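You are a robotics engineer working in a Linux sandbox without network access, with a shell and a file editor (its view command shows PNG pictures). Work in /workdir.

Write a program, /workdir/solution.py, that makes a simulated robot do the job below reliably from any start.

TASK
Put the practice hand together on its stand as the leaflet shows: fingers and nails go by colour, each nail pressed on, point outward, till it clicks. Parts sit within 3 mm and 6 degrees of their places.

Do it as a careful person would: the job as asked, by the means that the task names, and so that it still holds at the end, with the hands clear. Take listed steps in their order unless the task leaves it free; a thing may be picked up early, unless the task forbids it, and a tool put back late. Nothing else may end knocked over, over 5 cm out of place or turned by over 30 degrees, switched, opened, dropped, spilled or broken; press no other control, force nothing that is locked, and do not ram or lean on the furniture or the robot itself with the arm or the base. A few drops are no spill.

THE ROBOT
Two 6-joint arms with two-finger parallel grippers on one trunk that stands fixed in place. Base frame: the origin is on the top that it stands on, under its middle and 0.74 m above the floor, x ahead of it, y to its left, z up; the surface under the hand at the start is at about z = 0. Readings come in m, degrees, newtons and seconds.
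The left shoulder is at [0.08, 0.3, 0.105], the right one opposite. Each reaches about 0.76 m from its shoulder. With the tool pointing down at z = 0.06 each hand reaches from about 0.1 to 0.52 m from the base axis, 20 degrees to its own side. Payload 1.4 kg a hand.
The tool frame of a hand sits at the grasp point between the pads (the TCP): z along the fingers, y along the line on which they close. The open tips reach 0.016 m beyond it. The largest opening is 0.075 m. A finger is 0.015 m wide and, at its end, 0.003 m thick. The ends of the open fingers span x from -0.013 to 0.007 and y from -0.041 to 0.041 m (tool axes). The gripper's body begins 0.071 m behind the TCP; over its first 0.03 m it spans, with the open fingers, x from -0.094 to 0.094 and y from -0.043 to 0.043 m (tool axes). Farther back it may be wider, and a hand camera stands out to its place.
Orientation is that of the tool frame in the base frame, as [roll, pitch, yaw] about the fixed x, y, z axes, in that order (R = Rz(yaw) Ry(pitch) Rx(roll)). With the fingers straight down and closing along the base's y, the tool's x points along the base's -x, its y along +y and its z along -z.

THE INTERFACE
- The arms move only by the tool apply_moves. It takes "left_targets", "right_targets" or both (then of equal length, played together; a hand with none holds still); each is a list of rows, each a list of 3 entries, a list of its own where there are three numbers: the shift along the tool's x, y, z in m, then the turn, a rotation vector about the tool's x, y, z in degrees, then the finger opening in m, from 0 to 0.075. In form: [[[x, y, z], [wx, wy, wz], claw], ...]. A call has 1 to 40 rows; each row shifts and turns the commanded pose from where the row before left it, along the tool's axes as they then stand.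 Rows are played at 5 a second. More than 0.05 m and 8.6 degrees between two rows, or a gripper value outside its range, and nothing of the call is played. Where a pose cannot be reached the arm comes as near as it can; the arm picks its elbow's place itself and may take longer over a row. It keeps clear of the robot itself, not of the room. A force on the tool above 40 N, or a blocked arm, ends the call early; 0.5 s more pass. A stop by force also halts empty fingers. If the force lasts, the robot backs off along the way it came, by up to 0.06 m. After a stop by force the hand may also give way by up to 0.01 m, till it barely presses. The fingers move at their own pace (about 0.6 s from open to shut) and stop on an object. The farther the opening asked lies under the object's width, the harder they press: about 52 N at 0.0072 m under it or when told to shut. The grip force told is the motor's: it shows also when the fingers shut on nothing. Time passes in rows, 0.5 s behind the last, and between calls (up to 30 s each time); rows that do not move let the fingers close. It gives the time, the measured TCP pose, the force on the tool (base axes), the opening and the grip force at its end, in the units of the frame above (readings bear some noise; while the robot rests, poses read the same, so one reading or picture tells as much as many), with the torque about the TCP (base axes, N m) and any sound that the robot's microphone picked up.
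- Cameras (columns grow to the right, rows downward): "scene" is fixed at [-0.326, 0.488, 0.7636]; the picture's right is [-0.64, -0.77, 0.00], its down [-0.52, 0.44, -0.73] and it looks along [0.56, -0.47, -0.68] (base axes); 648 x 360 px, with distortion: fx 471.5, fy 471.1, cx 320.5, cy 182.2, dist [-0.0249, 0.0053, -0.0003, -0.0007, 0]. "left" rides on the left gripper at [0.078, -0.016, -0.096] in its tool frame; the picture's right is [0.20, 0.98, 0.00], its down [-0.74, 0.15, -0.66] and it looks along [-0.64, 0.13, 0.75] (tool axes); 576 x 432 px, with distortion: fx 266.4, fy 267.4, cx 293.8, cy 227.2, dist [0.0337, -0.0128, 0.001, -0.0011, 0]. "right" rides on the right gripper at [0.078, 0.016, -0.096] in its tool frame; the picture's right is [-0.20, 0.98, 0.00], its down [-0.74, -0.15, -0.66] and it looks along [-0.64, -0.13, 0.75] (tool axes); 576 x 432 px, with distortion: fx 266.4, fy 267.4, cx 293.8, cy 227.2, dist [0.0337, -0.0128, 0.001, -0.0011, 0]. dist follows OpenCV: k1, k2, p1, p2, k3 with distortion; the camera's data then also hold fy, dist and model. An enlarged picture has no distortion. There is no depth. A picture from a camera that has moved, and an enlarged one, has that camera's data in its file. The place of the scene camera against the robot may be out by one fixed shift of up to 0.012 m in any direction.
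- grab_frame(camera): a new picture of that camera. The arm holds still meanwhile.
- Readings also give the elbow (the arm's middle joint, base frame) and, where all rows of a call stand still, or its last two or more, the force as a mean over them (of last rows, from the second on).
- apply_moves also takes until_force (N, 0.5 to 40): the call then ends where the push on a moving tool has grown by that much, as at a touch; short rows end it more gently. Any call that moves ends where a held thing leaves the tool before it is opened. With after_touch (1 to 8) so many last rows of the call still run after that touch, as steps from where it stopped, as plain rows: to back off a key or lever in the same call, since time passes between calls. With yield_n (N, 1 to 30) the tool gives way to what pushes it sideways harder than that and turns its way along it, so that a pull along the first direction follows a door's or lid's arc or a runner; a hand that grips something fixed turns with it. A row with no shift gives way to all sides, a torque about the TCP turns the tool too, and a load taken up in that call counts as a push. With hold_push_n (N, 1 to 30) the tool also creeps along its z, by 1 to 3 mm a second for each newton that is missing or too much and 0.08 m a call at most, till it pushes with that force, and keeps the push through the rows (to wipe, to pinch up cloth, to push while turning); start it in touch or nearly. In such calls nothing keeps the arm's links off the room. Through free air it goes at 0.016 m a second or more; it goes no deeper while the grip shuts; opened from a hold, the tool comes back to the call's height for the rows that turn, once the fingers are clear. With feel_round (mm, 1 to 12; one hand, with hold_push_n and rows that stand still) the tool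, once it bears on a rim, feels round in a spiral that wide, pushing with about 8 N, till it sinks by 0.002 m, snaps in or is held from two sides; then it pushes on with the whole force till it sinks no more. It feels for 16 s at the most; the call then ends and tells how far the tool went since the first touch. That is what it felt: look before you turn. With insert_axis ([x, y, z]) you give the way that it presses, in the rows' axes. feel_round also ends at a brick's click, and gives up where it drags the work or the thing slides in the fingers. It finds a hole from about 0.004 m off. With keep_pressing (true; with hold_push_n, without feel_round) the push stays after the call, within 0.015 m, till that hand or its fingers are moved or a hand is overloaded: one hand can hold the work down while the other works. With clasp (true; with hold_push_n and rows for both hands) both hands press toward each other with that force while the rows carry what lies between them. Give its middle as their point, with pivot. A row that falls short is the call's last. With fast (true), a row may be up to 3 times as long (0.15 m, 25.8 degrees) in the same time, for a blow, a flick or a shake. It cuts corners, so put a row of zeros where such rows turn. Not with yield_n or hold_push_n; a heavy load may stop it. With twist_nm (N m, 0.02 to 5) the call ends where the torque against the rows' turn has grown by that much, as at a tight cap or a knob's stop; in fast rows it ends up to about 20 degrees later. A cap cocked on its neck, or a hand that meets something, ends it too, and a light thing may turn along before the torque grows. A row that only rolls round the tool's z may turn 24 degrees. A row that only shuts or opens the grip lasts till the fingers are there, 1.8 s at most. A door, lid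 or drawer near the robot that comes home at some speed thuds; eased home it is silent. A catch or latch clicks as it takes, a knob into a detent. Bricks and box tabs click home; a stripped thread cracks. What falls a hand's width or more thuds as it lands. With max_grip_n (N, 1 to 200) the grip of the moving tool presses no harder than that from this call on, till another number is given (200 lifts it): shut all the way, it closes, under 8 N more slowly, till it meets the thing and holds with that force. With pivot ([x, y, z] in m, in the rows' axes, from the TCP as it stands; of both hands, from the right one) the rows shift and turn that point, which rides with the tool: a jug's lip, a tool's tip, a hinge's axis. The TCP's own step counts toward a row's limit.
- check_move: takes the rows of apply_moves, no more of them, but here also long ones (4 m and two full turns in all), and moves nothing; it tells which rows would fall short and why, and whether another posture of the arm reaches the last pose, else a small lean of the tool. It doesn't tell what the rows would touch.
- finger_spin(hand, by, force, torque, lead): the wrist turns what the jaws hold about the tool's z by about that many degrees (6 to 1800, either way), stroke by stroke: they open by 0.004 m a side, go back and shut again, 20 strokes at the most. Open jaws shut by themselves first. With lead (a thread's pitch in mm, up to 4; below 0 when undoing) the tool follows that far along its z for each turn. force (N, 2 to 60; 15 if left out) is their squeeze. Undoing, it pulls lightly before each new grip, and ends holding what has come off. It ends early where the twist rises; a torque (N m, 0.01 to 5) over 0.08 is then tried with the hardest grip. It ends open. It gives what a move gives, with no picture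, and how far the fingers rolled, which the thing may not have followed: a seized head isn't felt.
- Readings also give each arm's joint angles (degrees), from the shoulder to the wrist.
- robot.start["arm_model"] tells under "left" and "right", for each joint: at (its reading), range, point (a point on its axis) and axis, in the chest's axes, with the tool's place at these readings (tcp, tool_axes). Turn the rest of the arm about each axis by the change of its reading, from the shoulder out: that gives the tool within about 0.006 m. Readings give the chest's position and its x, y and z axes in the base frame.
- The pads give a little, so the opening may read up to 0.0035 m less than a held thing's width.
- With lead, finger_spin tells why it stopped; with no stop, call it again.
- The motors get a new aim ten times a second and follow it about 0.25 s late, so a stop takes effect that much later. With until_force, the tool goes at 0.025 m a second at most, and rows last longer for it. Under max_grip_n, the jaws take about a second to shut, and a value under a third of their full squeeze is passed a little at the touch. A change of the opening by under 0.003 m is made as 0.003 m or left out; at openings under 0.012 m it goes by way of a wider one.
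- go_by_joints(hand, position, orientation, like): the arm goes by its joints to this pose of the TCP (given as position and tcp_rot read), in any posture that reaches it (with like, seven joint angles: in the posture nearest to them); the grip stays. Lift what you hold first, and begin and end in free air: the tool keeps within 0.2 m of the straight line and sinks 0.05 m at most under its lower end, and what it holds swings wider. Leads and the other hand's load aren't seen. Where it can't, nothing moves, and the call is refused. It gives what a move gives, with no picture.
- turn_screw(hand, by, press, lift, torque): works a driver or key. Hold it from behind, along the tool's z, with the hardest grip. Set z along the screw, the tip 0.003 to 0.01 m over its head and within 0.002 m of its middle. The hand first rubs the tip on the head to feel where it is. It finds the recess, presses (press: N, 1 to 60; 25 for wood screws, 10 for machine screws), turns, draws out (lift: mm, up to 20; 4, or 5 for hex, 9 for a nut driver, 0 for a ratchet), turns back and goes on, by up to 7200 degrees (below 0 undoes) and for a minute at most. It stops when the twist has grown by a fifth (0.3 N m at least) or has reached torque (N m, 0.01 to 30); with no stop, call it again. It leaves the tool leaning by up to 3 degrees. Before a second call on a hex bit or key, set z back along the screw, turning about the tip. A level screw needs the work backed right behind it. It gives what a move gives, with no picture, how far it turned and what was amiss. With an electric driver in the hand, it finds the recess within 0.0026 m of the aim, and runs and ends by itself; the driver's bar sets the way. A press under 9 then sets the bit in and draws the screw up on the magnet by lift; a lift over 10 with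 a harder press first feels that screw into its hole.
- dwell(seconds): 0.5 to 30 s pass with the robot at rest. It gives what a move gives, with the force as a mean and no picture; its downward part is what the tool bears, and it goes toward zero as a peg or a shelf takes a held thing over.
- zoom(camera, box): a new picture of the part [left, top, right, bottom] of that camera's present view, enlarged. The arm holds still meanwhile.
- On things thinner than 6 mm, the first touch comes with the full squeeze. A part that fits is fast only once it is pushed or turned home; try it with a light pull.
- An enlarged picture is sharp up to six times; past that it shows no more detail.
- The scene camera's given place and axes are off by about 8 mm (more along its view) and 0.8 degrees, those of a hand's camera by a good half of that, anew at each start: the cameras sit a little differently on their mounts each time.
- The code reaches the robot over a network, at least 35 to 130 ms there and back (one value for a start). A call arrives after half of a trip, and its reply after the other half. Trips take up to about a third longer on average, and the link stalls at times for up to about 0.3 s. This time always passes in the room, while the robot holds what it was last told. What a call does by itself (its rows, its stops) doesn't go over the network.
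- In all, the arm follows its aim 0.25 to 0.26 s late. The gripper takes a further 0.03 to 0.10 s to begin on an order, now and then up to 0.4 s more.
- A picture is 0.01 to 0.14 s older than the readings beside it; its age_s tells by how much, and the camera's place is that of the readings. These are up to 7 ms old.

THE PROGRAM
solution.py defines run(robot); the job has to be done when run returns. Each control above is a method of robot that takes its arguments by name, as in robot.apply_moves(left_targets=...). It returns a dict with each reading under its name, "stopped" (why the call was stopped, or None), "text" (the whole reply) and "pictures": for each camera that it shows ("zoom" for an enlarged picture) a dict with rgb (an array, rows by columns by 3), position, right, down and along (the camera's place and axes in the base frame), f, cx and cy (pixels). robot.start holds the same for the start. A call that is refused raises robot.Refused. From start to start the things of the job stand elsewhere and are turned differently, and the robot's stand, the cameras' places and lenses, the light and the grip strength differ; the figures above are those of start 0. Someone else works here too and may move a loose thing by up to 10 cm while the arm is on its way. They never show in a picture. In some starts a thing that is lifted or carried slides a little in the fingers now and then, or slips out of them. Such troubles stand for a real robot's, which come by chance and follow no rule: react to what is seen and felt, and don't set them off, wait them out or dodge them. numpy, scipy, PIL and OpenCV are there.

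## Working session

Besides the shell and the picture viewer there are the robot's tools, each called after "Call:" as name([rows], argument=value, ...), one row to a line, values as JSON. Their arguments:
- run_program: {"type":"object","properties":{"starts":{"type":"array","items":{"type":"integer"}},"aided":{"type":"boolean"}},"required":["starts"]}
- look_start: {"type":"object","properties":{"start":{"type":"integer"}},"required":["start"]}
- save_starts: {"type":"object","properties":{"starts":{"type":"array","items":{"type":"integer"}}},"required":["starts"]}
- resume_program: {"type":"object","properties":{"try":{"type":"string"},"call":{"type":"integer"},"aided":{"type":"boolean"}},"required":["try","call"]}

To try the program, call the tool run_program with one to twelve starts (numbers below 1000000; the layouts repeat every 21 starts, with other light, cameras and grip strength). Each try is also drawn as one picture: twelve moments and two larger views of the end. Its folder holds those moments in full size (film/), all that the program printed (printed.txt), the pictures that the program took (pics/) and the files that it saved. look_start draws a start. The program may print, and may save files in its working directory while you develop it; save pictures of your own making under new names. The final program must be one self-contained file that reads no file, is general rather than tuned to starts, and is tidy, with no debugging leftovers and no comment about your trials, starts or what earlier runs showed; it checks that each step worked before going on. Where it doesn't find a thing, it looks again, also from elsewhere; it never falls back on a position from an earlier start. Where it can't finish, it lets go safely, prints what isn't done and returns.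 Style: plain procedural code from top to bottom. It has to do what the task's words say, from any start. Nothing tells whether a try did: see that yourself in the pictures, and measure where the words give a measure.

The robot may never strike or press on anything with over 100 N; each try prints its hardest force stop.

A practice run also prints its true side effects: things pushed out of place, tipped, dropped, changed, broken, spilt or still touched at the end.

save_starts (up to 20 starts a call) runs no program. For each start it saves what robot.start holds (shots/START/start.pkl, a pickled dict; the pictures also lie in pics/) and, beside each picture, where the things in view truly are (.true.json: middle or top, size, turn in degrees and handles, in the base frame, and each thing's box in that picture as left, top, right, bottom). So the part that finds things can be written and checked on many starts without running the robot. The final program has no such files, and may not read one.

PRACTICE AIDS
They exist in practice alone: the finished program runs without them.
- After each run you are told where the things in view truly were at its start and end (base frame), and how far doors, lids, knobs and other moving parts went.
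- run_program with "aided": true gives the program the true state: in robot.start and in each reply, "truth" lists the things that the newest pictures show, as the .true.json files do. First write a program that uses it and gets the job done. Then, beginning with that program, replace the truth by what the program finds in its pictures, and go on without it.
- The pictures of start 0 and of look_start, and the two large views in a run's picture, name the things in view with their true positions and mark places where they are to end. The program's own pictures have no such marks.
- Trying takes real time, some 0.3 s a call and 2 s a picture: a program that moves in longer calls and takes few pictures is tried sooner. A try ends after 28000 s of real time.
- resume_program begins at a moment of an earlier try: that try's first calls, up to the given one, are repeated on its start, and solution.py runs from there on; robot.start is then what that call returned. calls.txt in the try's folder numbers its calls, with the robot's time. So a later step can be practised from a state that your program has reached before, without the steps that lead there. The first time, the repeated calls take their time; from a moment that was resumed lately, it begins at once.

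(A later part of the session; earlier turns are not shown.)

```bash
cd /workdir && cat src/85_handling.py src/95_run.py
```

```text
# ---------------------------------------------------------------- handling

def reaches(arm, tool):
    return joint_room(readings_for(arm, tool)) > -JOINT_RESERVE / 2


def above(arm, tool, height):
    """A pose straight above a tool pose, or one drawn back from there where the arm cannot reach that."""
    ways = [raised(tool @ shift(z=-share * height), (1 - 0.7 * share) * height) for share in (0, 0.35, 0.7, 1)]
    return next((way for way in ways if reaches(arm, way)), tool)


def come_over(job, arm, body, tool):
    """Travel to above a tool pose for a part."""
    park(job, other_arm(job, arm))
    arm.tried = tool
    low = above(arm, tool, HANDLING[body.kind].rise)
    travel(job, arm, path_through(arm, [above(arm, low, 0.025)])[0])


def rise(job, arm, height):
    """Lift the tool straight, or by shoulder and elbow where a joint's limit forbids that."""
    tools = line_between(tool_pose(arm), above(arm, tool_pose(arm), height), 0.008)
    path = readings_for(arm, tools)
    if len(path) < 2 or joint_room(path).min() < -JOINT_RESERVE:
        slopes = point_slopes(arm, TIP)[Z] * (0, 1, 1, 0, 0, 0)
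        path = np.linspace(arm.q, np.clip(arm.q + height * slopes / (slopes @ slopes), JOINT_LOW, JOINT_HIGH), 6)[1:]
    follow(job, arm, path)


def expect(job, arm, body):
    """Look at a thing that the next move depends on, if it should show."""
    if len(marks_in_view(job, arm.camera, body).points) < 12 or look_at(job, arm.camera, body):
        return
    loosen(job, body, spread(4, 4, 1, 1, 1, 2))
    if not look_at(job, arm.camera, body, least_match=0.7):
        body.seen = False
        raise Setback(f"the {body.name} is not where it was")


def check_load(job, arm):
    """Measure how a part lies in the jaws, where it may have slid or swung. If that fails, it is to be put down."""
    body = arm.load
    for slide in (1, 4):
        loosen(job, body, slide * spread(0.8, 0.05, 0.8, 0.6, 3, 0.3), PAD)
        if look_at(job, arm.camera, body, least_match=0.45 + 0.06 * slide):
            return True
    arm.misses += 50
    return False


def shut_on(job, arm, body, least, most, squeeze):
    """Shut the jaws on a part, and see that they stop within a range of openings."""
    arm.gape = arm.grip
    set_opening(job, arm, 0.0, squeeze)
    say('shut', arm.opening * 1000, tr(body))
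    if not least < arm.opening < most:
        body.seen = False
        raise Setback(f"the jaws missed the {body.name}")
    arm.width, arm.misses, body.seated, body.clicked = arm.opening, 0, False, False
    attach(job, body, arm, spread(0.8, 0.5, 0.8, 6, 3, 3))


def square_up(body, site):
    """Take in that the pads have turned and shifted a part until a site of it lies evenly between them."""
    across = (body.pose @ site)[:3, Y]
    turn = np.cross(across, (0, np.sign(across[Y]), 0))
    body.pose = nudged(shift(*PAD), np.r_[0, 0, 0, turn]) @ shift(*-PAD) @ body.pose
    body.pose = shift(y=-(body.pose @ site)[Y, 3]) @ body.pose


def take_hold(job, arm, body, width):
    """Take a part across its middle, where it is about so wide."""
    shut_on(job, arm, body, 0.7 * width - 2 * MM, width + 4 * MM, HANDLING[body.kind].squeeze)
    middle = carry(inverse(body.pose), [PAD])[0] * (0, 1, 0) + middle_of(body) * (0, 0, 1)
    body.pose = shift(y=-carry(body.pose, [middle])[0, Y]) @ body.pose
    if body.kind == "palm":
        square_up(body, shift(*middle) @ spin(Z, np.pi / 2))
        body.shape = palm_shape(arm.opening / MM)


def reach_down(job, arm, body, grasp, opening, short):
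    """Bring the jaws by eye to a pose in a part's frame. Over a short last stretch they may touch it."""
    arm.grip, job.handled = opening, job.handled + 1
    come_over(job, arm, body, body.pose @ grasp)
    expect(job, arm, body)
    glide(job, arm, above(arm, body.pose @ grasp, HANDLING[body.kind].rise))
    look_at(job, arm.camera, body)
    glide(job, arm, raised(body.pose @ grasp, short + MM), 0.006)
    home_in(job, arm, PAD, carry(body.pose @ grasp, [PAD])[0], 0.5 * MM if short or body.kind == "nail" else MM, short)
    if short:
        sink(job, arm, short)


def pick(job, arm, body, grasp, width):
    reach_down(job, arm, body, grasp, opening_for(width), 0)
    take_hold(job, arm, body, width)
    rise(job, arm, HANDLING[body.kind].rise)
    check_load(job, arm)


def let_go(job, arm):
    """Open the jaws, draw the lower one out if it lies under the part, rise and see how the part lies."""
    body = arm.load
    set_opening(job, arm, min(arm.width + (0.02 if body.kind == "palm" else 0.009), arm.gape))
    detach(job, arm, np.zeros(6))
    loosen(job, body, spread(1, 1, 2, 4, 4, 3), spot_at(arm, PAD))
    if abs(tool_pose(arm)[Z, Y]) > 0.55:
        glide(job, arm, tool_pose(arm) @ shift(z=-0.022), 0.004, free=False)
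    review(job, arm, body)


def review(job, arm, body):
    """Rise clear of a part that was worked on, and look at it."""
    rise(job, arm, HANDLING[body.kind].rise)
    set_opening(job, arm, max(arm.grip, 0.05))
    body.seen = look_at(job, arm.camera, body, least_match=0.75 if body.kind == "nail" else 0.55)
    if body.seen:
        body.seated = in_seat(body)
        say('review', body.name, mmdeg(offset_of(body)), toff(body))
        settle(job, body)


def put_down(job, arm, spot):
    """Put the load down at a pose, unless it swings so far on the way that another has to be chosen."""
    body, held = arm.load, arm.load.pose
    come_over(job, arm, body, spot @ inverse(held))
    check_load(job, arm)
    if length(step_between(held, body.pose)[3:]) < 10 * DEG:
        glide(job, arm, raised(spot @ inverse(body.pose), 0.015))
        lower_load(job, arm)


def lower_load(job, arm):
    """Set the load down on whatever lies straight below it."""
    def room_below():
        points = np.vstack([corners_of(arm.load), carry(tool_pose(arm), jaw_points(arm.opening))])
        return (points[:, Z] - heights[cells_of(points, FINE)]).min()

    heights = survey_room(job).heights
    glide(job, arm, raised(tool_pose(arm), 4 * MM - room_below()), 0.006)
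    sink(job, arm, room_below() + MM)
    let_go(job, arm)


def share_in_view(job, arm, q, body):
    """What share of a body's marks, the sharp ones counting most, an arm's camera would see at joint angles."""
    present, arm.q = arm.q, q
    line = marks_in_view(job, arm.camera, body)
    arm.q = present
    return np.sum(line.noise ** -2.0) / sum(part.count * part.noise ** -2 for part in body.shape.marks)


def approach_seat(job, arm, seat):
    """Come over a seat, on the way looking at its parent from a place where the load does not hide it."""
    body = arm.load
    park(job, other_arm(job, arm))
    loosen(job, body.parent, spread(0.7, 0.7, 0, 0, 0, 0.4))
    steps = job.random.uniform(-1, 1, (400, 6)) * spread(110, 110, 20, 15, 15, 20) * np.linspace(0, 1, 400)[:, None] ** 0.6
    q = readings_for(arm, raised(nudged(place_of(body.parent) @ seat @ inverse(body.pose), steps), 0.05))
    usable = joint_room(q) > 0
    usable[usable] = travel_gaps(job, survey_room(job), arm, q[usable])[0] > 0.012
    tried = np.flatnonzero(usable)[::usable.sum() // 50 + 1]
    if len(tried):
        shares = np.array([share_in_view(job, arm, q[k], body.parent) for k in tried])
        best = tried[np.argmax(np.sqrt(np.minimum(shares, 0.5)) - 2 * length(steps[tried, :3]) - 0.2 * length(steps[tried, 3:]))]
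        say('peek', body.name, '%.2f' % shares[0], 'best %.0f' % (1000 * length(steps[best, :3])), '%.2f' % shares[tried == best][0])
        travel(job, arm, q[best])
        expect(job, arm, body.parent)
    come_over(job, arm, body, place_of(body.parent) @ seat @ inverse(body.pose))


def aim_at_seat(job, arm, seat, retry):
    """Bring the held part from above its parent to just over a seat on it, by eye. A miss may have moved the parent."""
    body = arm.load
    handling = HANDLING[body.kind]

    def goal():
        return place_of(body.parent) @ seat

    glide(job, arm, raised(goal() @ inverse(body.pose), handling.rise))
    if not check_load(job, arm):
        raise Setback(f"the {body.name} has shifted in the jaws")
    if retry:
        expect(job, arm, body.parent)
    else:
        look_at(job, arm.camera, body.parent)
    glide(job, arm, raised(goal() @ inverse(body.pose), handling.hover + MM), 0.006)
    for again in (True, False):
        key, drop = carry(body.pose, [handling.key])[0], 3.5 * MM
        home_in(job, arm, key, carry(raised(goal(), handling.hover - drop), [handling.key])[0], 0.25 * MM, drop)
        if again:
            look_at(job, arm.camera, body.parent)
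    return key


def offset_of(body):
    """How far a part is shifted and turned from its seat, in the seat's axes."""
    key = shift(*HANDLING[body.kind].key)
    return step_between(key, inverse(seat_of(body)) @ place_of(body) @ key)


def in_seat(body):
    if body.parent is None or body.parent.pose is None:
        return False
    offset = offset_of(body)
    highest = 5 * MM if body.kind == "nail" and not body.clicked else 6.5 * MM
    return length(offset[:2]) < 4 * MM and offset[Z] < highest and length(offset[3:5]) < 14 * DEG


def caught(body):
    """Whether a finger's ball is so deep in its socket that lifting it could take the palm along."""
    offset = offset_of(body)
    return body.kind == "finger" and length(offset[:2]) < 9 * MM and offset[Z] < 8 * MM and length(offset[3:5]) < 25 * DEG


def set_in(job, arm, seat):
    """Lower the held palm onto its pins, or the held finger into its socket; where it sticks, try a little aside."""
    body = arm.load
    inward = 0.7 * (body.kind == "finger")
    for retry, (across, along) in enumerate(((0, 0), (0, -1.8), (0, 1.8), (1.8, 0), (-1.8, 0), (0, -3.6))):
        key = aim_at_seat(job, arm, seat @ shift(across * MM, (along - inward) * MM), retry)
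        sink(job, arm, 8 * MM)
        glide(job, arm, raised(place_of(body.parent) @ seat @ inverse(body.pose), -MM), 0.003, free=False)
        press(job, arm, key, (3, 6))
        if body.kind == "finger":
            loosen(job, body, spread(1, 0.1, 1, 1, 5, 1), PAD)
            look_at(job, arm.camera, body)
        say('set in', across, along, mmdeg(offset_of(body)), toff(body))
        if offset_of(body)[Z] < 8 * MM:
            let_go(job, arm)
            return
        loosen(job, body.parent, spread(1, 1, 0, 0, 0, 0.5))
        glide(job, arm, raised(place_of(body.parent) @ seat @ inverse(body.pose), HANDLING[body.kind].rise), 0.006, free=False)
    raise Setback(f"the {body.name} did not go in")


def press_on(job, arm, seat):
    """Set the held nail's tab into its finger's slot, trying a little to each side if it stands on the rim.

    It is pushed no harder than it takes to go in, since the jaws may hold it askew and it stays as it clicks.
    """
    body = arm.load
    for retry, (across, along) in enumerate(((0, 0), (0, 0), (0.7, 0), (-0.7, 0), (0, 0.8), (0, -0.8))):
        key = aim_at_seat(job, arm, shift(across * MM, along * MM) @ seat, retry)
        sink(job, arm, offset_of(body)[Z] - TAB_DEPTH * MM + MM)
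        say('before', mmdeg(offset_of(body)), toff(body))
        rim = max(offset_of(body)[Z], 4.5 * MM)
        on_target = length(offset_of(body)[:2]) < 1.3 * MM + np.hypot(across, along) * MM
        for force in (7, 10, 12.5, 15, 18, 22) if on_target else ():
            if body.clicked or offset_of(body)[Z] < rim - 2.5 * MM:
                break
            press(job, arm, key, (force / 2, force))
            say('step', force, body.clicked, mmdeg(offset_of(body)), toff(body))
        say('pressed', across, along, body.clicked, mmdeg(offset_of(body)), toff(body))
        if body.clicked or offset_of(body)[Z] < rim - 1.3 * MM:
            let_go(job, arm)
            return
        loosen(job, body.parent, spread(0.2, 0.2, 0.1, 0.3, 0.3, 0.5))
    raise Setback(f"the {body.name} did not go in")


def press_home(job, body):
    """Push a nail that stands in its slot down until it clicks, with the shut jaws right over its tab.

    Their end keeps the nail level where it lies flat along the nail's back; else a corner has to do.
    """
    turns, tilts, leans = combinations((-90, 90), np.arange(-45, 46, 9), np.arange(-32, 33, 4))
    tools = spin(Z, turns * DEG) @ spin(X, leans * DEG) @ DOWN @ spin(Y, tilts * DEG)
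    ends = carry(tools, TIP + np.c_[1.1 + 5.5 * np.sign(-tilts), 1.5 * np.sign(-leans), 0 * tilts][:, None] * MM)[:, 0]
    tools = shift(0, TAB_MIDDLE * MM, NAIL_TOP * MM) @ spin(X, -1.5 * DEG) @ shift(*-ends.T) @ tools
    room, costs = survey_room(job, [body]), 3 * (tilts != 0) + (tilts / 30) ** 2 + (leans / 20) ** 2
    costs = [costs + strain(room, arm, body, seat_of(body) @ tools, JOINT_RESERVE / 2, shut=True) for arm in job.arms]
    arm, tool = cheapest(job, np.array(costs), tools)
    say('press_home', arm.side, euler(tool))
    body.pose = nudged(body.pose, step_between(body.pose, seat_of(body)) * (0, 0, 0, 1, 1, 1))
    reach_down(job, arm, body, raised(tool, -MM), 0.0, 4 * MM)
    press(job, arm, TIP, (2, 5, 10, 15, 20, 24, 28, 32, 35))
    loosen(job, body, spread(0.5, 0.5, 3, 3, 3, 1))
    loosen(job, body.parent, spread(0.2, 0.2, 0.1, 0.3, 0.3, 1))
    review(job, arm, body)


def straighten(job, body):
    """Swivel a finger in its socket until it lies and points the way it should."""
    body.nudges += 1
    grasps, room = grasps_of(body), survey_room(job, family_of(job, body))
    costs = [seat_costs(room, arm, body, grasps.tools, JOINT_RESERVE / 2)[2] + grasps.costs for arm in job.arms]
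    arm, grasp = cheapest(job, np.array(costs), grasps.tools)
    reach_down(job, arm, body, grasp, opening_for(HANDLING["finger"].width), 0)
    look_at(job, arm.camera, body.parent)
    take_hold(job, arm, body, HANDLING["finger"].width)
    check_load(job, arm)
    glide(job, arm, seat_of(body) @ inverse(body.pose), 0.003, free=False)
    home_in(job, arm, PAD, carry(seat_of(body) @ inverse(body.pose), [PAD])[0], 0.5 * MM)
    let_go(job, arm)


def deliver(job, plan, arm):
    """Seat the held part, or else put it down where a better grasp can take it."""
    body = arm.load
    grasp = inverse(body.pose)
    seating = seat_costs(plan.seat_room, arm, body, grasp[None], JOINT_RESERVE / 2)[:, 0]
    spots, resting = ways_down(plan, body)
    resting += strain(plan.room, arm, body, spots @ grasp, JOINT_RESERVE / 2) + 2 * length(spots[:, :3, 3] - place_of(body)[:3, 3])
    say('deliver', euler(grasp), 'seat', seating.min().round(1), 'rest', resting.min().round(1), euler(spots[resting.argmin()])[[0, 1, 4, 5]])
    if not np.isfinite(min(seating.min() + arm.misses, resting.min())):
        lower_load(job, arm)
    elif resting.min() < seating.min() + 2 * arm.misses:
        put_down(job, arm, spots[resting.argmin()])
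    else:
        seat = seats_for(body)[0][seating.argmin()]
        arm.misses += 1
        approach_seat(job, arm, seat)
        (press_on if body.kind == "nail" else set_in)(job, arm, seat)

# ---------------------------------------------------------------- the steps

STEP_TIME = 1200
JOB_TIME = 6000


def advance(job, body):
    """Take the next step with a part. True once it is seen in its place."""
    if not any(body is each for each in job.things):
        return True
    job.part = body
    for each in (body.parent, body):
        if not each.seen and not each.hand:
            find(job, each)
    offset, was_seated, body.seated = offset_of(body), body.seated, in_seat(body) and not body.hand
    say('advance', body.name, mmdeg(offset), 'seated', body.seated, 'clicked', body.clicked, tr(body))
    if was_seated and not body.seated:
        body.seated, body.seen, body.parent.seen = True, False, False
    elif body.parent is not job.stand and not body.parent.seated:
        clear_away(job, body.hand) if body.hand else advance(job, body.parent)
    elif body.seated and body.kind == "nail":
        (merge_nail if body.clicked else press_home)(job, body)
    elif body.seated and offset[Z] < 3 * MM and (body is job.palm or abs(offset[5]) < (2 + body.nudges / 2) * DEG):
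        return True
    elif not body.hand and caught(body) and (body.seated or body.nudges < 3):
        straighten(job, body)
    else:
        move(job, body)
    return False


def merge_nail(job, nail):
    """From its click on, a nail is seen and handled as a part of its finger."""
    nail.parent.shape = finger_shape(nail.colour, inverse(nail.parent.pose) @ nail.pose)
    nail.pose, job.things = None, [body for body in job.things if body is not nail]


def take_up(job, plan, body):
    """Pick up a part in the way that suits how it lies."""
    grasps, costs, width = plan.grasps, plan.held, HANDLING[body.kind].width
    if body.kind == "nail" and body.pose[Z, Z] < -0.5:
        (grasps, costs), width = tab_grasps(), TAB_WIDTH * MM
    elif body.kind == "finger" and body.pose[Z, Z] < 0.7:
        grasps, costs = rolling_grasps(body)
    costs = costs + np.array([strain(plan.room, arm, body, body.pose @ grasps) for arm in job.arms])
    if body.kind == "nail" and abs(body.pose[Z, X]) > 0.45 or not np.isfinite(costs).any():
        pinch(job, plan, body)
    else:
        arm, grasp = cheapest(job, costs, grasps)
        say('pick', arm.side, euler(grasp), 'cost %.1f' % costs.min())
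        pick(job, arm, body, grasp, width)


def move(job, body):
    plan = plan_for(job, body)
    if not body.hand:
        take_up(job, plan, body)
    if not body.hand:
        return
    if body.kind == "nail" and body.pose[Z, Z] > 0.5 and body.hand.width < 2 * TAB_WIDTH * MM and body.hand.misses < 3:
        body.hand.misses += 1
        hand_over(job, plan, body.hand)
    deliver(job, plan, body.hand)


def recover(job):
    """Free the hands from whatever they touch."""
    for arm in job.arms:
        if arm.load is not None and (arm.load.clicked or in_seat(arm.load)):
            let_go(job, arm)
        elif tool_pose(arm)[Z, 3] < 0.08:
            if arm.load is None and arm.grip == 0:
                set_opening(job, arm, arm.opening + 8 * MM)
            rise(job, arm, 0.03)


def persist(job, step, subject, tries):
    """Repeat a step until it reports that it is done, freeing the hands after each setback."""
    troubled, end = False, job.time + STEP_TIME
    for arm in job.arms:
        arm.failures = []
    for _ in range(tries):
        for arm in job.arms:
            arm.tried = None
        if job.time > end:
            break
        try:
            if troubled:
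                troubled = False
                recover(job)
            if step(job, subject):
                return True
        except (Setback, job.robot.Refused) as setback:
            print(f"Setback: {setback}.")
            say('SETBACK', setback)
            troubled = True
            for arm in job.arms:
                arm.failures += [] if arm.tried is None else [arm.tried]
    return False


def wake(job, arm):
    """Draw an arm in without swinging it, find where its camera sits, and lift it above all that may stand about."""
    renew_aim(job, arm)
    pass_through(job, arm, [np.r_[arm.q[0], LOOKOUT[1:]]])
    calibrate_camera(job, arm)
    pass_through(job, arm, [np.r_[arm.q[0], PERCH[1:]], parking(job, arm)])
    return True


def take_stock(job, things):
    """Look about until all things have been glimpsed. The leaflet is the one that the arms must know of."""
    return any(all(body.pose is not None for body in things) for _ in search(job, None)) or job.leaflet.pose is not None


def learn_arm(job, arm):
    """Learn an arm's errors by looking at the same things in several postures, first from afar."""
    landmarks = [body for body in [job.stand, job.palm] + job.fingers if body.pose is not None]
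    nearest = sorted(landmarks, key=lambda body: abs(length(body.pose[:3, 3] - arm.foot) - 0.33))[:3]
    used = []
    park(job, other_arm(job, arm))
    for body, distance in zip(nearest + nearest, (0.33, 0.26, 0.22, 0.22, 0.22)):
        direction = take_vantage(job, arm, corners_of(body), distance, used)
        if direction is not None:
            used.append(direction)
            survey(job, wide_view(job, arm.camera, 1))
            look_at(job, arm.camera, body)
    return True


def check_hand(job, parts):
    """Look over the parts on the stand from two sides. What does not show in its place counts as unseen."""
    used, unseen = [], list(parts)
    for body in parts:
        loosen(job, body, spread(0.5, 0.5, 0.5, 0.5, 0.5, 1.5))
    for _ in range(2):
        camera = go_to_look(job, np.vstack([corners_of(body) for body in parts]), 0.22, used, 55 * DEG)
        for body in parts if camera else ():
            if look_at(job, camera, body):
                unseen = [each for each in unseen if each is not body]
    for body in unseen:
        body.seen = False
    return True


def clear_away(job, arm):
    if arm.load is not None:
        plan = plan_for(job, arm.load)
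        arm.misses = np.inf
        deliver(job, plan, arm)
    park(job, arm)
    return True


def assemble(job):
    """Put each part in its place in the leaflet's order. Returns those that are."""
    done = []
    for body in job.parts:
        if body is job.palm or any(body.parent is each for each in done):
            if persist(job, advance, body, 40 if job.time < JOB_TIME else 1):
                done.append(body)
                say('DONE', body.name, toff(body))
            else:
                say('FAILED', body.name, toff(body))
                for arm in job.arms:
                    persist(job, clear_away, arm, 3)
            checkpoint(job)
    return done


def run(robot):
    job, done = new_job(robot), []
    if all(persist(job, wake, arm, 3) for arm in job.arms) and persist(job, take_stock, job.things, 2):
        for arm in job.arms:
            persist(job, learn_arm, arm, 2)
        checkpoint(job)
        for _ in range(4):
            handled = job.handled
            done = assemble(job)
            if not done or job.handled == handled or job.time > JOB_TIME:
                break
            persist(job, check_hand, [body for body in done if body.pose is not None], 2)
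    for arm in job.arms:
        persist(job, clear_away, arm, 3)
    missing = [body.name for body in job.parts if not any(body is each for each in done)]
    print("Not in place: " + ", ".join(missing) + "." if missing else "The hand is together.")
```

```bash
cd /workdir && cat src/60_moving.py src/40_filter.py
```

```text
# ---------------------------------------------------------------- moving
# The joints are springs with dry friction: each comes to rest a little short of its aim. How much
# is learnt as the arm moves, and a push is made by leading the aims farther beyond the joints.

def read_pose(reply, side):
    turn = Rotation.from_euler("xyz", reply[side + "_tcp_rot"], degrees=True)
    return frame(turn.as_matrix(), reply[side + "_position"])


def read_joints(arm, tool):
    """Joint angles from a read tool pose. The angles that are told settle what the pose leaves vague."""
    q, (swing, lean, _, elbow, wrist, neck, roll) = joints_for(arm.base, tool), arm.angles
    mirror = -np.sign(arm.foot[Y])
    told = np.array([mirror * swing, lean, elbow, wrist, mirror * (neck - 90), mirror * roll]) * DEG
    slopes = step_between(tool, links(arm.base, q + 1e-6 * np.eye(6))[-1]) / 1e-6 * DEG / spread(1, 1, 1, 0.4, 0.4, 0.4)
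    return q + np.linalg.solve(slopes @ slopes.T + np.eye(6), told - q)


def note_reading(job, arm, reply, on_the_way=()):
    arm.angles, arm.opening = reply[arm.side + "_joint angles"], max(reply[arm.side + "_opening"], 0.0)
    reached = read_joints(arm, read_pose(reply, arm.side))
    note_joints(job, arm, np.array([q for q in on_the_way if abs(q[0] - reached[0]) > DEG] + [reached]))


def rows_for(arm, aims):
    """Rows that lead from the present aim through joint aims, split where they would be too long."""
    corners = np.vstack([arm.aim, aims])
    tools = links(arm.base, corners)[-1]
    steps = step_between(tools[:-1], tools[1:])
    counts = np.maximum(length(steps[:, :3]) / 0.042, length(steps[:, 3:]) / (7.5 * DEG)).astype(int) + 1
    between = [np.linspace(start, end, count + 1)[1:] for start, end, count in zip(corners, aims, counts)]
    tools = links(arm.base, np.vstack([arm.aim] + between))[-1]
    steps = step_between(np.eye(4), inverse(tools[:-1]) @ tools[1:])
    return [[step[:3].tolist(), (step[3:] / DEG).tolist(), float(arm.grip)] for step in steps]


def listen(job, reply):
    """Note the time of a reply, and whether the part at hand was heard to click."""
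    job.time = reply.get("t", job.time)
    job.part.clicked |= any(sound in str(reply.get("heard", "")) for sound in ("snap", "click"))
    return reply


def renew_aim(job, arm):
    """Rows are steps from the robot's aim, so give it an aim that is known, right where the arm is."""
    aim, arm.adrift = arm.q + USUAL_LEAD, False
    tool = links(arm.base, aim)[-1]
    try:
        reply = job.robot.go_by_joints(
            hand=arm.side, position=tool[:3, 3].tolist(), like=list(arm.angles),
            orientation=Rotation.from_matrix(tool[:3, :3]).as_euler("xyz", degrees=True).tolist())
    except job.robot.Refused as refusal:
        say('REFUSED', refusal)
        return
    arm.aim, arm.lead = aim, USUAL_LEAD
    note_reading(job, arm, reply)
    say('renewed', arm.side, ((arm.aim - arm.q) / DEG).round(2).tolist())


def send(job, arm, aims, **options):
    """Play joint aims in one call, and see that it ran to its end with the load still in the jaws."""
    reply = listen(job, job.robot.apply_moves(**{arm.side + "_targets": rows_for(arm, aims)}, **options))
    stopped, fell_short = reply["stopped"], "out of reach" in reply["text"]
    note_reading(job, arm, reply, [] if stopped or fell_short else aims[:-1])
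    arm.aim = arm.q if stopped else aims[-1]
    for each in job.arms:
        each.adrift |= bool(stopped)
    if fell_short and not stopped:
        renew_aim(job, arm)
    if arm.load is not None and ("left the tool" in str(stopped) or arm.opening < arm.width / 2 - 2 * MM):
        body = arm.load
        detach(job, arm, np.zeros(6))
        raise Setback(f"the {body.name} slipped out of the jaws")
    if stopped or fell_short:
        raise Setback(f"the {arm.side} arm stopped short")


def band_of(arm, q):
    """How far friction holds each joint from its aim. The shoulder's grows as the arm stretches out."""
    reach = length((links(arm.base, q)[2][..., :3, 3] - arm.foot)[..., :2])
    return arm.band * np.maximum(reach[..., None] / 0.32, 0.5) ** np.array([0, 1, 0, 0, 0, 0])


def lead_of(arm, q):
    """How far the aims have to lead the joints, with the weight of the load."""
    if arm.load is None:
        return arm.lead
    return arm.lead + HANDLING[arm.load.kind].weight * point_slopes(arm, arm.load.pose[:3, 3], q)[Z] / STIFFNESS


def learn_friction(arm, turned, ways):
    """Fit the band in which friction holds each joint to where the joint has come to rest."""
    ways = np.where(ways != 0, ways, np.sign(turned) * (np.abs(turned) > 0.1 * DEG))
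    lag, band = arm.aim - arm.q - lead_of(arm, arm.q), band_of(arm, arm.q)
    beyond = lag - np.where(ways != 0, ways * band, np.clip(lag, -band, band))
    gain = 0.6 if np.abs(turned).max() < 10 * DEG else 0.3
    arm.lead = np.clip(arm.lead + np.where(ways != 0, gain, 1) * np.clip(beyond, -0.6 * DEG, 0.6 * DEG), -2 * DEG, 2 * DEG)
    arm.band = np.clip(arm.band + 0.15 * ways * beyond * (gain > 0.5), 0.7 * FRICTION_BAND, 1.5 * FRICTION_BAND)


def follow(job, arm, path, free=True):
    """Move through read joint angles, a row for each."""
    aims, ways, before, start = [], np.zeros(6), arm.q, arm.q
    for q in path:
        moving = np.abs(q - before) > 0.02 * DEG
        ways, before = np.where(moving, np.sign(q - before), ways), np.where(moving, q, before)
        aims.append(q + lead_of(arm, q) + ways * band_of(arm, q))
    for first in range(0, len(aims), 30):
        send(job, arm, aims[first:first + 30])
    if free:
        miss = step_between(*links(arm.base, np.array([path[-1], arm.q]))[-1])
        H.misses.append(np.r_[np.abs(arm.q - start).max(), miss, arm.lead, arm.band, start, path[-1], arm.aim, arm.q, H.t])
        if length(miss[:3]) > 0.02 or length(miss[3:]) > 4 * DEG:
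            say('DESYNC', arm.side, mmdeg(miss), 'at', arm.q / DEG)
            renew_aim(job, arm)
            raise Setback(f"the {arm.side} arm was held up")
        learn_friction(arm, arm.q - start, ways)


def line_between(start, end, pace):
    """Poses along a straight line from after its start to its end, at most pace metres apart."""
    step = step_between(start, end)
    count = int(max(1, np.ceil(length(step[:3]) / pace), np.ceil(length(step[3:]) / (5 * DEG))))
    return nudged(start, np.linspace(0, 1, count + 1)[1:, None] * step)


def path_through(arm, tools):
    path = readings_for(arm, np.array(tools))
    if joint_room(path).min() < -JOINT_RESERVE:
        raise Setback(f"the {arm.side} arm cannot reach")
    return path


def glide(job, arm, tool, pace=0.015, free=True):
    """Move the tool along a straight line."""
    follow(job, arm, path_through(arm, line_between(tool_pose(arm), tool, pace)), free)


def sweep(arm, start, end):
    """Joint angles on the way from start to end, eased at both ends and close enough together to be rows."""
    tools = links(arm.base, np.linspace(start, end, 21))[-1]
    steps = step_between(tools[:-1], tools[1:])
    count = int(20 * max(length(steps[:, :3]).max() / 0.03, length(steps[:, 3:]).max() / (6 * DEG))) + 1
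    shares = np.r_[0.4, np.arange(1, count), count - 0.4, count] / count
    return start + shares[:, None] * (end - start)


def point_slopes(arm, spot, q=None):
    """How a spot of the tool moves with each joint (3 x 6), where the arm is or at joint angles q."""
    q = arm.q if q is None else q
    places = carry(links(arm.base, q + np.vstack([np.zeros(6), 1e-6 * np.eye(6)]))[-1], [spot])[:, 0]
    return (places[1:] - places[0]).T / 1e-6


def spot_at(arm, spot):
    return carry(tool_pose(arm), [spot])[0]


def home_in(job, arm, spot, target, tolerance, drop=0.0):
    """Bring a spot of the tool to where the shoulder alone would lower it by drop onto a target.

    The wrist and the shoulder are moved first, since they take the finest steps.
    """
    lead = arm.lead
    for attempt in range(8):
        slopes = point_slopes(arm, spot)
        miss = target - spot_at(arm, spot) + drop * slopes[:, 1] / slopes[Z, 1]
        if attempt > 2 and length(miss) > 5 * MM:
            arm.lead = lead
            raise Setback(f"something is in the way of the {arm.side} hand")
        shares = (slopes * (0.005, 0.3, 0.005, 1, 1, 0)).T
        turns = shares @ np.linalg.solve(slopes @ shares, miss)
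        shifts = np.abs(turns) * length(slopes.T) / tolerance / (1, 6 if drop else 1, 1, 1, 1, 1)
        if shifts.max() < 1:
            return
        follow(job, arm, [arm.q + np.clip(turns, -2 * DEG, 2 * DEG) * (shifts > 0.7)])


def sink(job, arm, depth):
    """Lower the tool by the shoulder alone, which leaves the wrist as it was set. What it meets stops it gently."""
    level, downward = spot_at(arm, TIP)[Z] - depth, -np.eye(6)[1] / point_slopes(arm, TIP)[Z, 1]
    follow(job, arm, np.linspace(arm.q, arm.q + depth * downward, 5)[1:], free=False)
    for _ in range(2):
        short = spot_at(arm, TIP)[Z] - level
        if short > 0.7 * MM:
            send(job, arm, [arm.aim + min(short, 4 * MM) * downward] * 2)


def push(job, arm, tools, spot, force):
    """Lead the tool through poses while a spot of it pushes with a force in N, given in the base's axes."""
    send(job, arm, path_through(arm, tools) + arm.lead + force @ point_slopes(arm, spot) / STIFFNESS)


def press(job, arm, spot, forces):
    """Push straight down with growing forces until the part clicks, then ease off.

    It also ends where the spot skids aside by more than the wrist's give makes it seem to.
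    """
    start = tool_pose(arm)

    def bear(force):
        push(job, arm, [raised(start, spot_at(arm, spot)[Z] - carry(start, [spot])[0, Z])] * 2, spot, -force * UP)
        return spot_at(arm, spot) - carry(start, [spot])[0]

    for force in forces:
        moved = bear(force)
        say(' force', force, moved * 1000)
        if moved[Z] < -0.02 or length(moved[:2]) > (3.5 + 0.3 * force) * MM or job.part.clicked:
            break
    bear(0.4 * force)
    bear(0)


def set_opening(job, arm, opening, force=200):
    """Open or shut the jaws where they are, and wait for them."""
    arm.grip = opening
    send(job, arm, np.tile(arm.q + arm.lead, (2 if force > 60 else 7, 1)), max_grip_n=force)

# ---------------------------------------------------------------- what is known, and how well

def claim_slots(job, spreads):
    """Make room in the filter for more unknowns."""
    first = len(job.covariance)
    job.covariance = np.pad(job.covariance, (0, len(spreads)))
    slots = np.arange(first, first + len(spreads))
    job.covariance[slots, slots] = np.square(spreads)
    return slots


def new_body(job, name, kind, form=None, colour=None):
    """Something with a pose: in the base frame, or in the tool frame while a hand has it."""
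    body = Record(name=name, kind=kind, shape=form, colour=colour, pose=None, hand=None, seen=False, likeness=0.0,
                  seated=False, clicked=False, nudges=0, parent=None, seat=None, slots=claim_slots(job, np.zeros(6)))
    job.bodies.append(body)
    return body


def spread(x, y, z, about_x, about_y, about_z):
    """Standard deviations of a pose, given in mm and degrees."""
    return np.array([x * MM, y * MM, z * MM, about_x * DEG, about_y * DEG, about_z * DEG])


def certainty(*deviations):
    """The information matrix for standard deviations of a pose in mm and degrees."""
    return np.diag(spread(*deviations) ** -2)


def assume(job, body, pose, spreads, hand=None):
    """Forget what was known of a body's pose and begin anew from a guess."""
    body.pose, body.hand = pose, hand
    job.covariance[body.slots, :] = job.covariance[:, body.slots] = 0
    job.covariance[body.slots, body.slots] = np.square(spreads)


def loosen(job, body, spreads, about=None):
    """Allow that a body has shifted, and turned about its origin or about a point in its outer frame."""
    changes = np.diag(spreads)
    if about is not None:
        changes[:, :3] += np.cross(changes[:, 3:], body.pose[:3, 3] - about)
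    job.covariance[np.ix_(body.slots, body.slots)] += changes.T @ changes


def place_of(body, changes=None):
    """A body's pose in the base frame, if need be for each row of changes to the unknowns."""
    pose = body.pose if changes is None else nudged(body.pose, changes[..., body.slots])
    if body.hand is None:
        return pose
    errors = None if changes is None else body.hand.errors + changes[..., body.hand.slots]
    return tool_pose(body.hand, errors) @ pose


def slopes_of(job, pose_for):
    """A pose that depends on the unknowns, and its slopes by them (6 x unknowns)."""
    poses = pose_for(np.vstack([np.zeros(len(job.covariance)), 1e-6 * np.eye(len(job.covariance))]))
    return poses[0], step_between(poses[0], poses[1:]).T / 1e-6


def rebase(job, body, pose_for, spreads, hand=None):
    """Give a body a pose that follows from other unknowns, keeping the ties between them."""
    pose, slopes = slopes_of(job, pose_for)
    ties = slopes @ job.covariance
    job.covariance[body.slots, :] = ties
    job.covariance[:, body.slots] = ties.T
    job.covariance[np.ix_(body.slots, body.slots)] = ties @ slopes.T + np.diag(np.square(spreads))
    body.pose, body.hand = pose, hand


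def attach(job, body, arm, spreads):
    rebase(job, body, lambda changes: inverse(place_of(arm.jaws, changes)) @ place_of(body, changes), spreads, arm)
    arm.load = body


def detach(job, arm, spreads):
    body, arm.load = arm.load, None
    body.seen = False
    if body.kind == "palm":
        body.shape = palm_shape()
    rebase(job, body, lambda changes: place_of(body, changes), spreads)


def sighting(job, camera, body):
    """A body's expected pose before a camera, with its slopes and covariance."""
    pose, slopes = slopes_of(job, lambda changes: inverse(place_of(camera, changes)) @ place_of(body, changes))
    return pose, slopes, slopes @ job.covariance @ slopes.T + 1e-12 * np.eye(6)


def apply_changes(job, changes):
    for arm in job.arms:
        arm.errors = arm.errors + changes[arm.slots]
    for body in job.bodies:
        if body.pose is not None:
            body.pose = nudged(body.pose, changes[body.slots])


def learn(job, camera, body, seen, information):
    """Take in a body's pose before a camera, known with this information matrix."""
    total = np.zeros(len(job.covariance))
    for _ in range(3):
        expected, slopes, prior = sighting(job, camera, body)
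        gain = job.covariance @ slopes.T @ np.linalg.solve(np.eye(6) + information @ prior, information)
        changes = gain @ (step_between(expected, seen) + slopes @ total) - total
        apply_changes(job, changes)
        total += changes
    job.covariance -= gain @ slopes @ job.covariance
    job.covariance = (job.covariance + job.covariance.T) / 2


def note_joints(job, arm, path):
    """Follow an arm along read joint angles; what was learnt of its slack fades as it moves."""
    path = np.vstack([arm.q, path])
    for turns in np.diff(path, axis=0):
        arm.play = np.clip(arm.play - turns / (0.15 * DEG), -1, 1)
    moved = np.maximum(np.abs(path - arm.q).max(0) - 0.06 * DEG, 0)
    kept = np.exp(-moved / (4 * DEG) - moved.sum() / (60 * DEG))
    slots = arm.slots[6:12]
    arm.errors[6:12] *= kept
    job.covariance[slots, :] *= kept[:, None]
    job.covariance[:, slots] *= kept
    job.covariance[slots, slots] += (1 - kept ** 2) * SLACK_SPREAD ** 2
    job.covariance[arm.slots[:6], arm.slots[:6]] += (0.015 * DEG) ** 2 * moved.sum()
    arm.q = path[-1]
```

```bash
cd /workdir && cat q24.py; cat ba7.py | head -120; for a in 1043,left 1048,right; do timeout 500 python3 q24.py $a; done
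```

```text
exec(open('ba7.py').read().split('if __name__')[0].replace("if o['side']==side and","if o['side']==side and SEL(o) and").replace("t=np.array([o['t'] for o in O])","t=np.array([o['t'] for o in O]),O=O").replace("spread(1.5,1.5,.3,.3,.5,1)","spread(.7,.7,.3,.3,.5,.7)"))
s,side=sys.argv[1].split(',');SEL=lambda o:o['q'][2]>63*DEG or abs(o['q'][0])>75*DEG and o['q'][2]>45*DEG
D=load('059_start'+s,side);f=fit(D,[]);P=dict(f.P);pr(len(D.q),np.sqrt(np.mean(f.chi**2)),P['bias']/DEG,mmdeg(P['foot']),mmdeg(P['mount']))
SEL=lambda o:'told' in o;D=load('059_start'+s,side);P['obj']=np.zeros(6*len(D.true));E=model(D,P);rows=[]
for k,o in enumerate(D.O):
    cam=o['true']@inverse(E[k]);key=(0,.03,0) if o['kind']=='finger' else (0,0,0)
    e=(carry(cam@o['seen'],[key])-carry(o['true'],[key]))[0]*1000
    q=o['q']+P['bias'];T=links(D.base,q)[-1];J=step_between(T,links(D.base,q+1e-6*np.eye(6))[-1]).T/1e-6
    dq=np.linalg.solve(J,np.r_[P['foot'][:3],0,0,0])/DEG
    rows.append((np.abs(dq).max(),o['name'][:3],(o['q']/DEG).round(0).astype(int),e,step_between(o['true'],cam@o['seen'])[3:]/DEG,(T[:3,3]*1000).astype(int)))
for r in sorted(rows,key=lambda r:r[0]):pr('%.1f'%r[0],*r[1:])
from hx import *
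import builtins;pr=builtins.print
from scipy.optimize import least_squares
def torques(base,q):
    shoulder, elbow, wrist, neck, tool = links(base, q)
    places = [pose[..., :3, 3] for pose in (shoulder, elbow, wrist, neck)]
    middles = [(places[0] + places[1]) / 2, (places[1] + places[2]) / 2, 0.2 * places[2] + 0.8 * places[3],
               places[3] + 0.01 * tool[..., :3, Z], places[3] + 0.08 * tool[..., :3, Z]]
    axes = [shoulder[..., :3, Y]] * 3 + [-neck[..., :3, Z]]
    T = np.zeros(np.shape(q))
    for joint, (place, axis) in enumerate(zip(places, axes)):
        lever = sum(mass * (middle - place) for mass, middle in zip(MASSES[joint:], middles[joint:]))
        T[..., joint + 1] = (np.cross(lever, (0, 0, -9.81)) * axis).sum(-1)
    return T
def load(run,side):
    O=[o for o in pickle.load(open('runs/%s/obs.pkl'%run,'rb')) if o['side']==side and not o['held'] and o['kind'] in('finger','palm') and o['true'] is not None]
    keys=[(o['name'],)+tuple(o['true'][:2,3].round(3)) for o in O];U=sorted(set(keys))
    D=Record(q=np.array([o['q'] for o in O]),play=np.array([o['play'] for o in O]),seen=np.array([o['seen'] for o in O]),info=np.array([o['info'] for o in O]),
      idx=np.array([U.index(k) for k in keys]),true=np.array([O[keys.index(u)]['true'] for u in U]),mount=O[-1]['mount'],base=shift(.06,.3 if side=='left' else -.3,SHOULDER_HEIGHT),lag=np.array([o['aim']-o['q'] for o in O]),t=np.array([o['t'] for o in O]))
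    D.T=torques(D.base,D.q);return D
EXTRA={'give':(6,np.array([1e-6,.1,.15,.4,.4,1e-6])*DEG),'lplay':(6,np.array([1e-6,1e-6,.2,.3,.3,1e-6])*DEG),'tplay':(6,np.array([.2,.2,.2,.2,.2,.2])*DEG),
 'gain':(6,np.full(6,.01)),'curve':(6,np.full(6,.01)),'links':(30,np.tile(spread(1.5,1.5,1.5,.5,.5,.5),5)),'tool':(6,spread(3,3,3,2,2,2))}
def model(D,P,dq=0):
    e=P['bias']+(GIVE+P.get('give',0))*D.T+(LOADED_PLAY+P.get('lplay',0))*np.tanh(D.T/.05)+(TRAILING_PLAY+P.get('tplay',0))*D.play+P.get('gain',0)*(D.q-D.q.mean(0))+P.get('curve',0)*(D.q-D.q.mean(0))**2+dq
    q=(D.q+e).T;N=nudged(np.eye(4),P.get('links',np.zeros(30)).reshape(5,6))
    T=nudged(D.base,P['foot'])@spin(Z,q[0])@N[0]@shift(SHOULDER_OUT)@spin(Y,q[1])@N[1]@shift(z=UPPER_ARM)@spin(Y,q[2]-np.pi/2)@N[2]@shift(FOREARM[0],0,FOREARM[1])@spin(Y,q[3])@N[3]@shift(WRIST)@spin(Z,-q[4])@N[4]@spin(X,q[5])@FLANGE
    cam=T@nudged(np.eye(4),P.get('tool',np.zeros(6)))@nudged(D.mount,P['mount'])
    return inverse(cam)@nudged(D.true,P['obj'].reshape(-1,6))[D.idx]
def fit(D,extras):
    S={'bias':BIAS_SPREAD,'foot':FOOTING_SPREAD+1e-6,'mount':spread(.5,.5,.7,.2,.2,.2),'obj':np.tile(spread(1.5,1.5,.3,.3,.5,1),len(D.true))};S.update({k:EXTRA[k][1] for k in extras})
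    sig=np.concatenate(list(S.values()));cut=np.cumsum([len(v) for v in S.values()])[:-1]
    un=lambda x:dict(zip(S,np.split(x*sig,cut)))
    P=un(np.zeros(len(sig)));E0=model(D,P);J=np.stack([step_between(E0,model(D,P,1e-6*np.eye(6)[j]))/1e-6 for j in range(6)],-1)
    C=(J*SLACK_SPREAD**2)@J.swapaxes(1,2)+np.linalg.inv(D.info+1e-3*np.eye(6));W=np.linalg.inv(np.linalg.cholesky(C))
    res=lambda x:np.einsum('nij,nj->ni',W,step_between(model(D,un(x)),D.seen))
    r=least_squares(lambda x:np.r_[res(x).ravel(),x],np.zeros(len(sig)),loss='soft_l1',f_scale=2,max_nfev=30)
    P=un(r.x);d=step_between(model(D,P),D.seen)
    dq=np.einsum('j,nij,ni->nj',SLACK_SPREAD**2,J,np.linalg.solve(C,d[...,None])[...,0])
    return Record(P=P,chi=length(res(r.x)),lat=length(d[:,:2])*1000,dq=dq,d=d)
if __name__=='__main__':
  for s in sys.argv[1:]:
    for side in('left','right'):
        D=load('053_start'+s,side);o='%s %s n%d '%(s,side[0],len(D.q))
        for ex in([],['give'],['lplay'],['tplay'],['gain'],['gain','curve'],['links'],['tool'],['give','lplay','tplay']):
            f=fit(D,ex);o+=' %s %.1f/%.1f'%('+'.join(ex),np.sqrt(np.mean(f.chi**2)),np.sqrt(np.mean(f.lat**2)))
        pr(o);pr('     bias',(f.P['bias']/DEG).round(1),*[k+str(((f.P[k]+b)/DEG).round(2).tolist()) for k,b in(('give',GIVE),('lplay',LOADED_PLAY),('tplay',TRAILING_PLAY))])
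50 1.1838660402454224 [ 0.  -0.3 -0.  -3.1 -0.2  0.8] [-13.1  -1.5  -0.2  -0.3  -0.5   0. ] [-0.  -0.1  0.8  0.  -0.   0. ]
2.4 gre [-53  21  89  83  23 -37] [-0.2  0.5  0.9] [ 3.4 -3.8 -0.9] [168  14 115]
2.7 red [-35  20  90  81 -27 -76] [0.1 0.5 0.1] [0.  0.7 1.3] [339 148  90]
2.7 yel [-54  38  64  83 -21 -53] [-0.8 -0.4  0.2] [ 0.2  0.6 -0.3] [317  -2  78]
3.0 yel [-34  10  90  77  29  49] [-1.2  1.   2.7] [ 1.3 -0.7 -0.2] [290  81 144]
3.0 blu [-46  38  66  82 -40  47] [ 1.2 -1.2 -1.7] [1.2 1.6 0.8] [433 108 137]
3.1 pur [-47  35  66  77 -25 -26] [-0.3  0.3  0.3] [-0.3  0.9 -0.4] [372  40  98]
3.2 pur [-38  25  74  81 -11  -7] [-0.3  0.2  0.9] [0.6 1.  0.2] [352 104 128]
3.4 yel [-42  29  75  78  10  70] [-0.2 -0.8 -0.4] [ 0.   0.3 -0.4] [356  49  91]
3.6 blu [-16  19  90  49  -5 -47] [ 0.2 -0.2 -0.1] [0.  1.8 0.3] [473 160 104]
3.6 blu [-31  32  75  67 -35   4] [-0.  -0.9 -0. ] [-0.   0.7  0.1] [455 177 101]
3.7 yel [-44  29  64  84   9  -8] [-0.4 -0.2 -0.3] [-0.   0.1 -0.1] [311  16 143]
4.0 yel [-42  35  66  82  14  61] [ 1.  -0.2  1.7] [ 0.1 -0.8 -0.3] [359  24  91]
4.2 pur [-10  27  89  82  25 -39] [-0.1  0.4  0.3] [ 0.5 -0.5  0.1] [335 155  90]
4.3 red [-23  31  77  84  -2 -47] [-0.4  0.2 -0.2] [0.2 1.2 1.3] [364 144  82]
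4.7 pal [ -11   39   83   18    8 -113] [ 1.   0.4 -0.7] [0.2 0.1 0. ] [638 126  81]
5.2 blu [-18  28  60  76  -7  16] [-0.2 -1.  -0.1] [0.4 0.2 0.4] [469 198 169]
5.2 pal [-23  42  69  27   0  90] [ 0.   1.1 -0.2] [0.6 0.1 0.2] [646 104 102]
5.4 pur [-32  39  60  84  25  12] [ 0.6 -0.4  0.1] [-0.5  0.5 -0.4] [359  40 102]
5.6 pur [-36  40  53  83   2  50] [-0.3  0.8  0.4] [ 0.2  1.9 -0.2] [433  66 110]
6.0 blu [-20  36  57  77  -6   4] [-0.  -0.5 -0.3] [0.2 0.4 0.4] [475 169 128]
6.0 pal [ -12   47   66   21    2 -100] [ 1.4  0.6 -0.4] [ 0.3 -0.   0.2] [683 121  94]
6.3 pal [ -14   46   62   34    4 -107] [1.5 0.5 0.1] [ 0.5 -0.2  0.3] [657  96 103]
6.7 pur [-19  42  57  83  28  23] [0.9 1.7 2.7] [0.7 0.2 0. ] [432 109  91]
7.2 blu [-20  40  49  84  -9 -48] [ 0.4 -0.5 -0.7] [0.5 1.1 0.6] [479 144 127]
7.2 blu [-12  42  54  83   5 -33] [ 0.8 -0.6 -0.4] [0.6 1.  0.6] [470 178 100]
7.2 pal [  -7   50   58   38   20 -112] [1.2 0.7 1.1] [0.6 0.4 0.4] [661 129  92]
7.4 pur [-29  45  48  84  14 -25] [ 0.1 -0.4  1. ] [-1.2 -0.2 -0.3] [416  35 109]
7.9 pal [-30  55  46  35 -15  88] [0.2 0.1 0.1] [0.4 0.4 0. ] [668  53 114]
8.5 pal [  -9   55   51   33   13 -107] [ 1.5  0.2 -0.6] [0.7 0.  0.3] [694 121  94]
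8.9 blu [-26  49  43  83  -3  17] [ 0.5 -0.8 -0.1] [1.  0.7 0.8] [482 120  86]
9.2 blu [-12  48  45  84  -6 -24] [ 0.6 -0.8 -0. ] [0.4 0.3 0.5] [502 208  90]
9.8 pal [   0   60   48   30   39 -109] [0.8 1.1 0.4] [ 0.1 -0.1  0. ] [696 164 103]
10.1 blu [ -9  44  41  84   8 -61] [-0.1 -0.2 -1.2] [ 1.  -0.2  0.4] [522 164 148]
10.3 pal [ -16   54   42   38   -3 -100] [0.1 0.6 0.5] [ 0.4 -0.1  0.3] [696  86 137]
11.0 blu [ -9  46  40  82  20 -18] [-0.9 -0.3  0.4] [ 1.3 -0.5  0.8] [515 161 138]
11.4 pal [-20  59  39  44  -2 112] [-1.1  1.4  1.8] [0.3 0.  0.1] [703 114 102]
12.5 blu [-15  48  35  84   4 -28] [-2.3  0.   0.7] [0.3 0.2 0.6] [515 143 129]
12.7 pal [-16  59  37  38   8 105] [-1.7  2.1  3.8] [ 0.2 -0.2  0.1] [728 134 129]
14.2 pal [-33  70  31  34 -33 104] [-2.5  2.   3.4] [ 0.1 -0.1  0.2] [690  42  95]
18.8 pal [  -6   68   31   31   20 -113] [-4.2  3.2  4.6] [0.7 0.4 0.6] [746 137 107]
41 99.25377965696335 [ 0.3 -0.1  0.7  4.2  0.3  3.3] [20.8 -1.3 -5.6 -0.6 -1.   0. ] [ 0.1  0.6  0.2  0.2 -0.1 -0.2]
2.3 pal [ 72  42  60  22  -9 -93] [ 0.2 -1.7  0.9] [ 0.3  0.2 -0.1] [269 303 151]
2.6 blu [ 70  43  58  83 -10   8] [-0.8 -0.6  1.2] [0.7 1.9 0.4] [154  62  82]
2.6 pal [  71   27   94    4  -17 -111] [-0.9 -1.6 -0.6] [ 0.3  0.1 -0. ] [238 249 114]
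2.6 blu [73 41 54 84  4 26] [-0.6 -0.4  0.8] [0.3 0.9 0.3] [165  75  98]
2.7 blu [ 63  37  62  81 -12  18] [-0.9 -0.6  1.3] [0.4 3.4 0.2] [184  51 106]
2.8 pal [ 61  38  78  10 -15 101] [-0.3 -2.1  0.7] [ 0.   0.3 -0.2] [274 270 120]
3.1 yel [58 13 75 72 13 56] [-2.6  0.5  5.6] [-0.6  2.  -0.9] [252   8 182]
3.1 pur [ 49  28  91  84   9 -12] [-0.1 -0.1 -0.2] [-1.6  1.4 -0.6] [ 243 -139   81]
3.1 blu [  72   25   66   84  -10 -101] [-0.5 -1.6 -1.1] [0.2 1.1 0.4] [189  64 156]
3.4 blu [75 15 90 69  3  0] [ 0.2 -0.1  0.6] [1.4 0.5 0.8] [145  -9 112]
3.5 red [67 16 90 84 -2 33] [ 0.2  0.  -0.3] [-0.1 -0.1 -0.3] [127 -61 123]
3.6 yel [ 46  26  66  82  -1 106] [ 0.9 -0.2  0.3] [ 0.2 -0.5  0. ] [308  22 153]
3.7 blu [87 16 76 83 17  4] [-0.1  0.2 -1. ] [1.3 0.2 0.6] [117  -5 173]
3.7 pal [ 59  42  67  21 -25 109] [-0.1 -1.7  0.3] [-0.   0.2 -0.3] [276 275 137]
3.7 pal [  69   54   42   37  -19 -103] [ 0.3 -0.6  2.2] [0.6 0.2 0. ] [280 315 121]
4.3 yel [ 27  17  90  78 -22  84] [0.8 0.1 0.4] [ 1.2 -2.3 -0.3] [288 -65 133]
4.4 pal [ 60  46  60  31 -35 108] [ 1.  -1.7  1.8] [-0.2  0.2 -0.2] [237 275 133]
4.4 yel [ 54  40  50  83   0 -50] [0.8 0.4 2. ] [ 0.8 -0.9 -0.6] [328  18 126]
4.5 yel [ 50  36  59  83 -12   2] [-1.2 -1.   4.8] [-1.   2.   0.1] [266   4 123]
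4.6 yel [56 45 50 80  1 18] [-1.7  1.2  4.8] [-0.4  2.8 -1.2] [278  53  88]
4.7 gre [  4  16  89  82   5 -56] [-2.1  0.5 -0.5] [ 0.6  3.6 -0.6] [ 331 -328  124]
4.8 pal [ 61  50  54  37 -25 105] [ 0.3 -1.1  1. ] [ 0.1  0.2 -0.2] [260 279 105]
5.3 pur [ 26  27  81  83 -19   7] [ 0.2 -0.  -0.1] [-0.2  0.1 -0.3] [ 291 -120  111]
5.3 yel [54 45 45 83  4 46] [0.3 1.1 0.4] [ 1.5  0.9 -0.5] [295  62 103]
5.9 yel [ 45  40  57  82 -16  17] [-0.1  0.   1.9] [-0.3  1.3 -0.2] [287  13 108]
6.1 yel [ 50  44  48  83  -6 -14] [ 0.3 -0.1  0.2] [-2.4 -1.8 -0.3] [313  18 100]
7.0 pal [ 62  57  37  41 -16  94] [ 0.6 -0.2  1.4] [ 0.1  0.2 -0.2] [280 307 130]
7.0 pal [ 59  56  43  42 -28 109] [ 1.3 -0.5  1.4] [-0.   0.2 -0.2] [281 288 119]
7.7 yel [ 39  44  53  83 -24 -54] [-1.2  0.6  0.6] [-0.5  1.1  0.7] [349 -15  86]
8.0 pal [ 56  59  44  30 -36 108] [ 0.8 -0.4  0.2] [-0.   0.2 -0.2] [304 300 117]
8.8 pal [ 62  62  34  43 -25 109] [ 1.9 -0.3  0.8] [-0.2  0.3 -0.2] [262 316 103]
10.7 pal [ 60  58  31  60 -27  92] [ 7.3 -0.7  1.6] [ 0.1  0.  -0.3] [253 261 127]
12.5 pal [ 55  66  34  30 -37 101] [11.2 -0.5  2. ] [ 0.3 -0.3 -0.5] [316 312 113]
```

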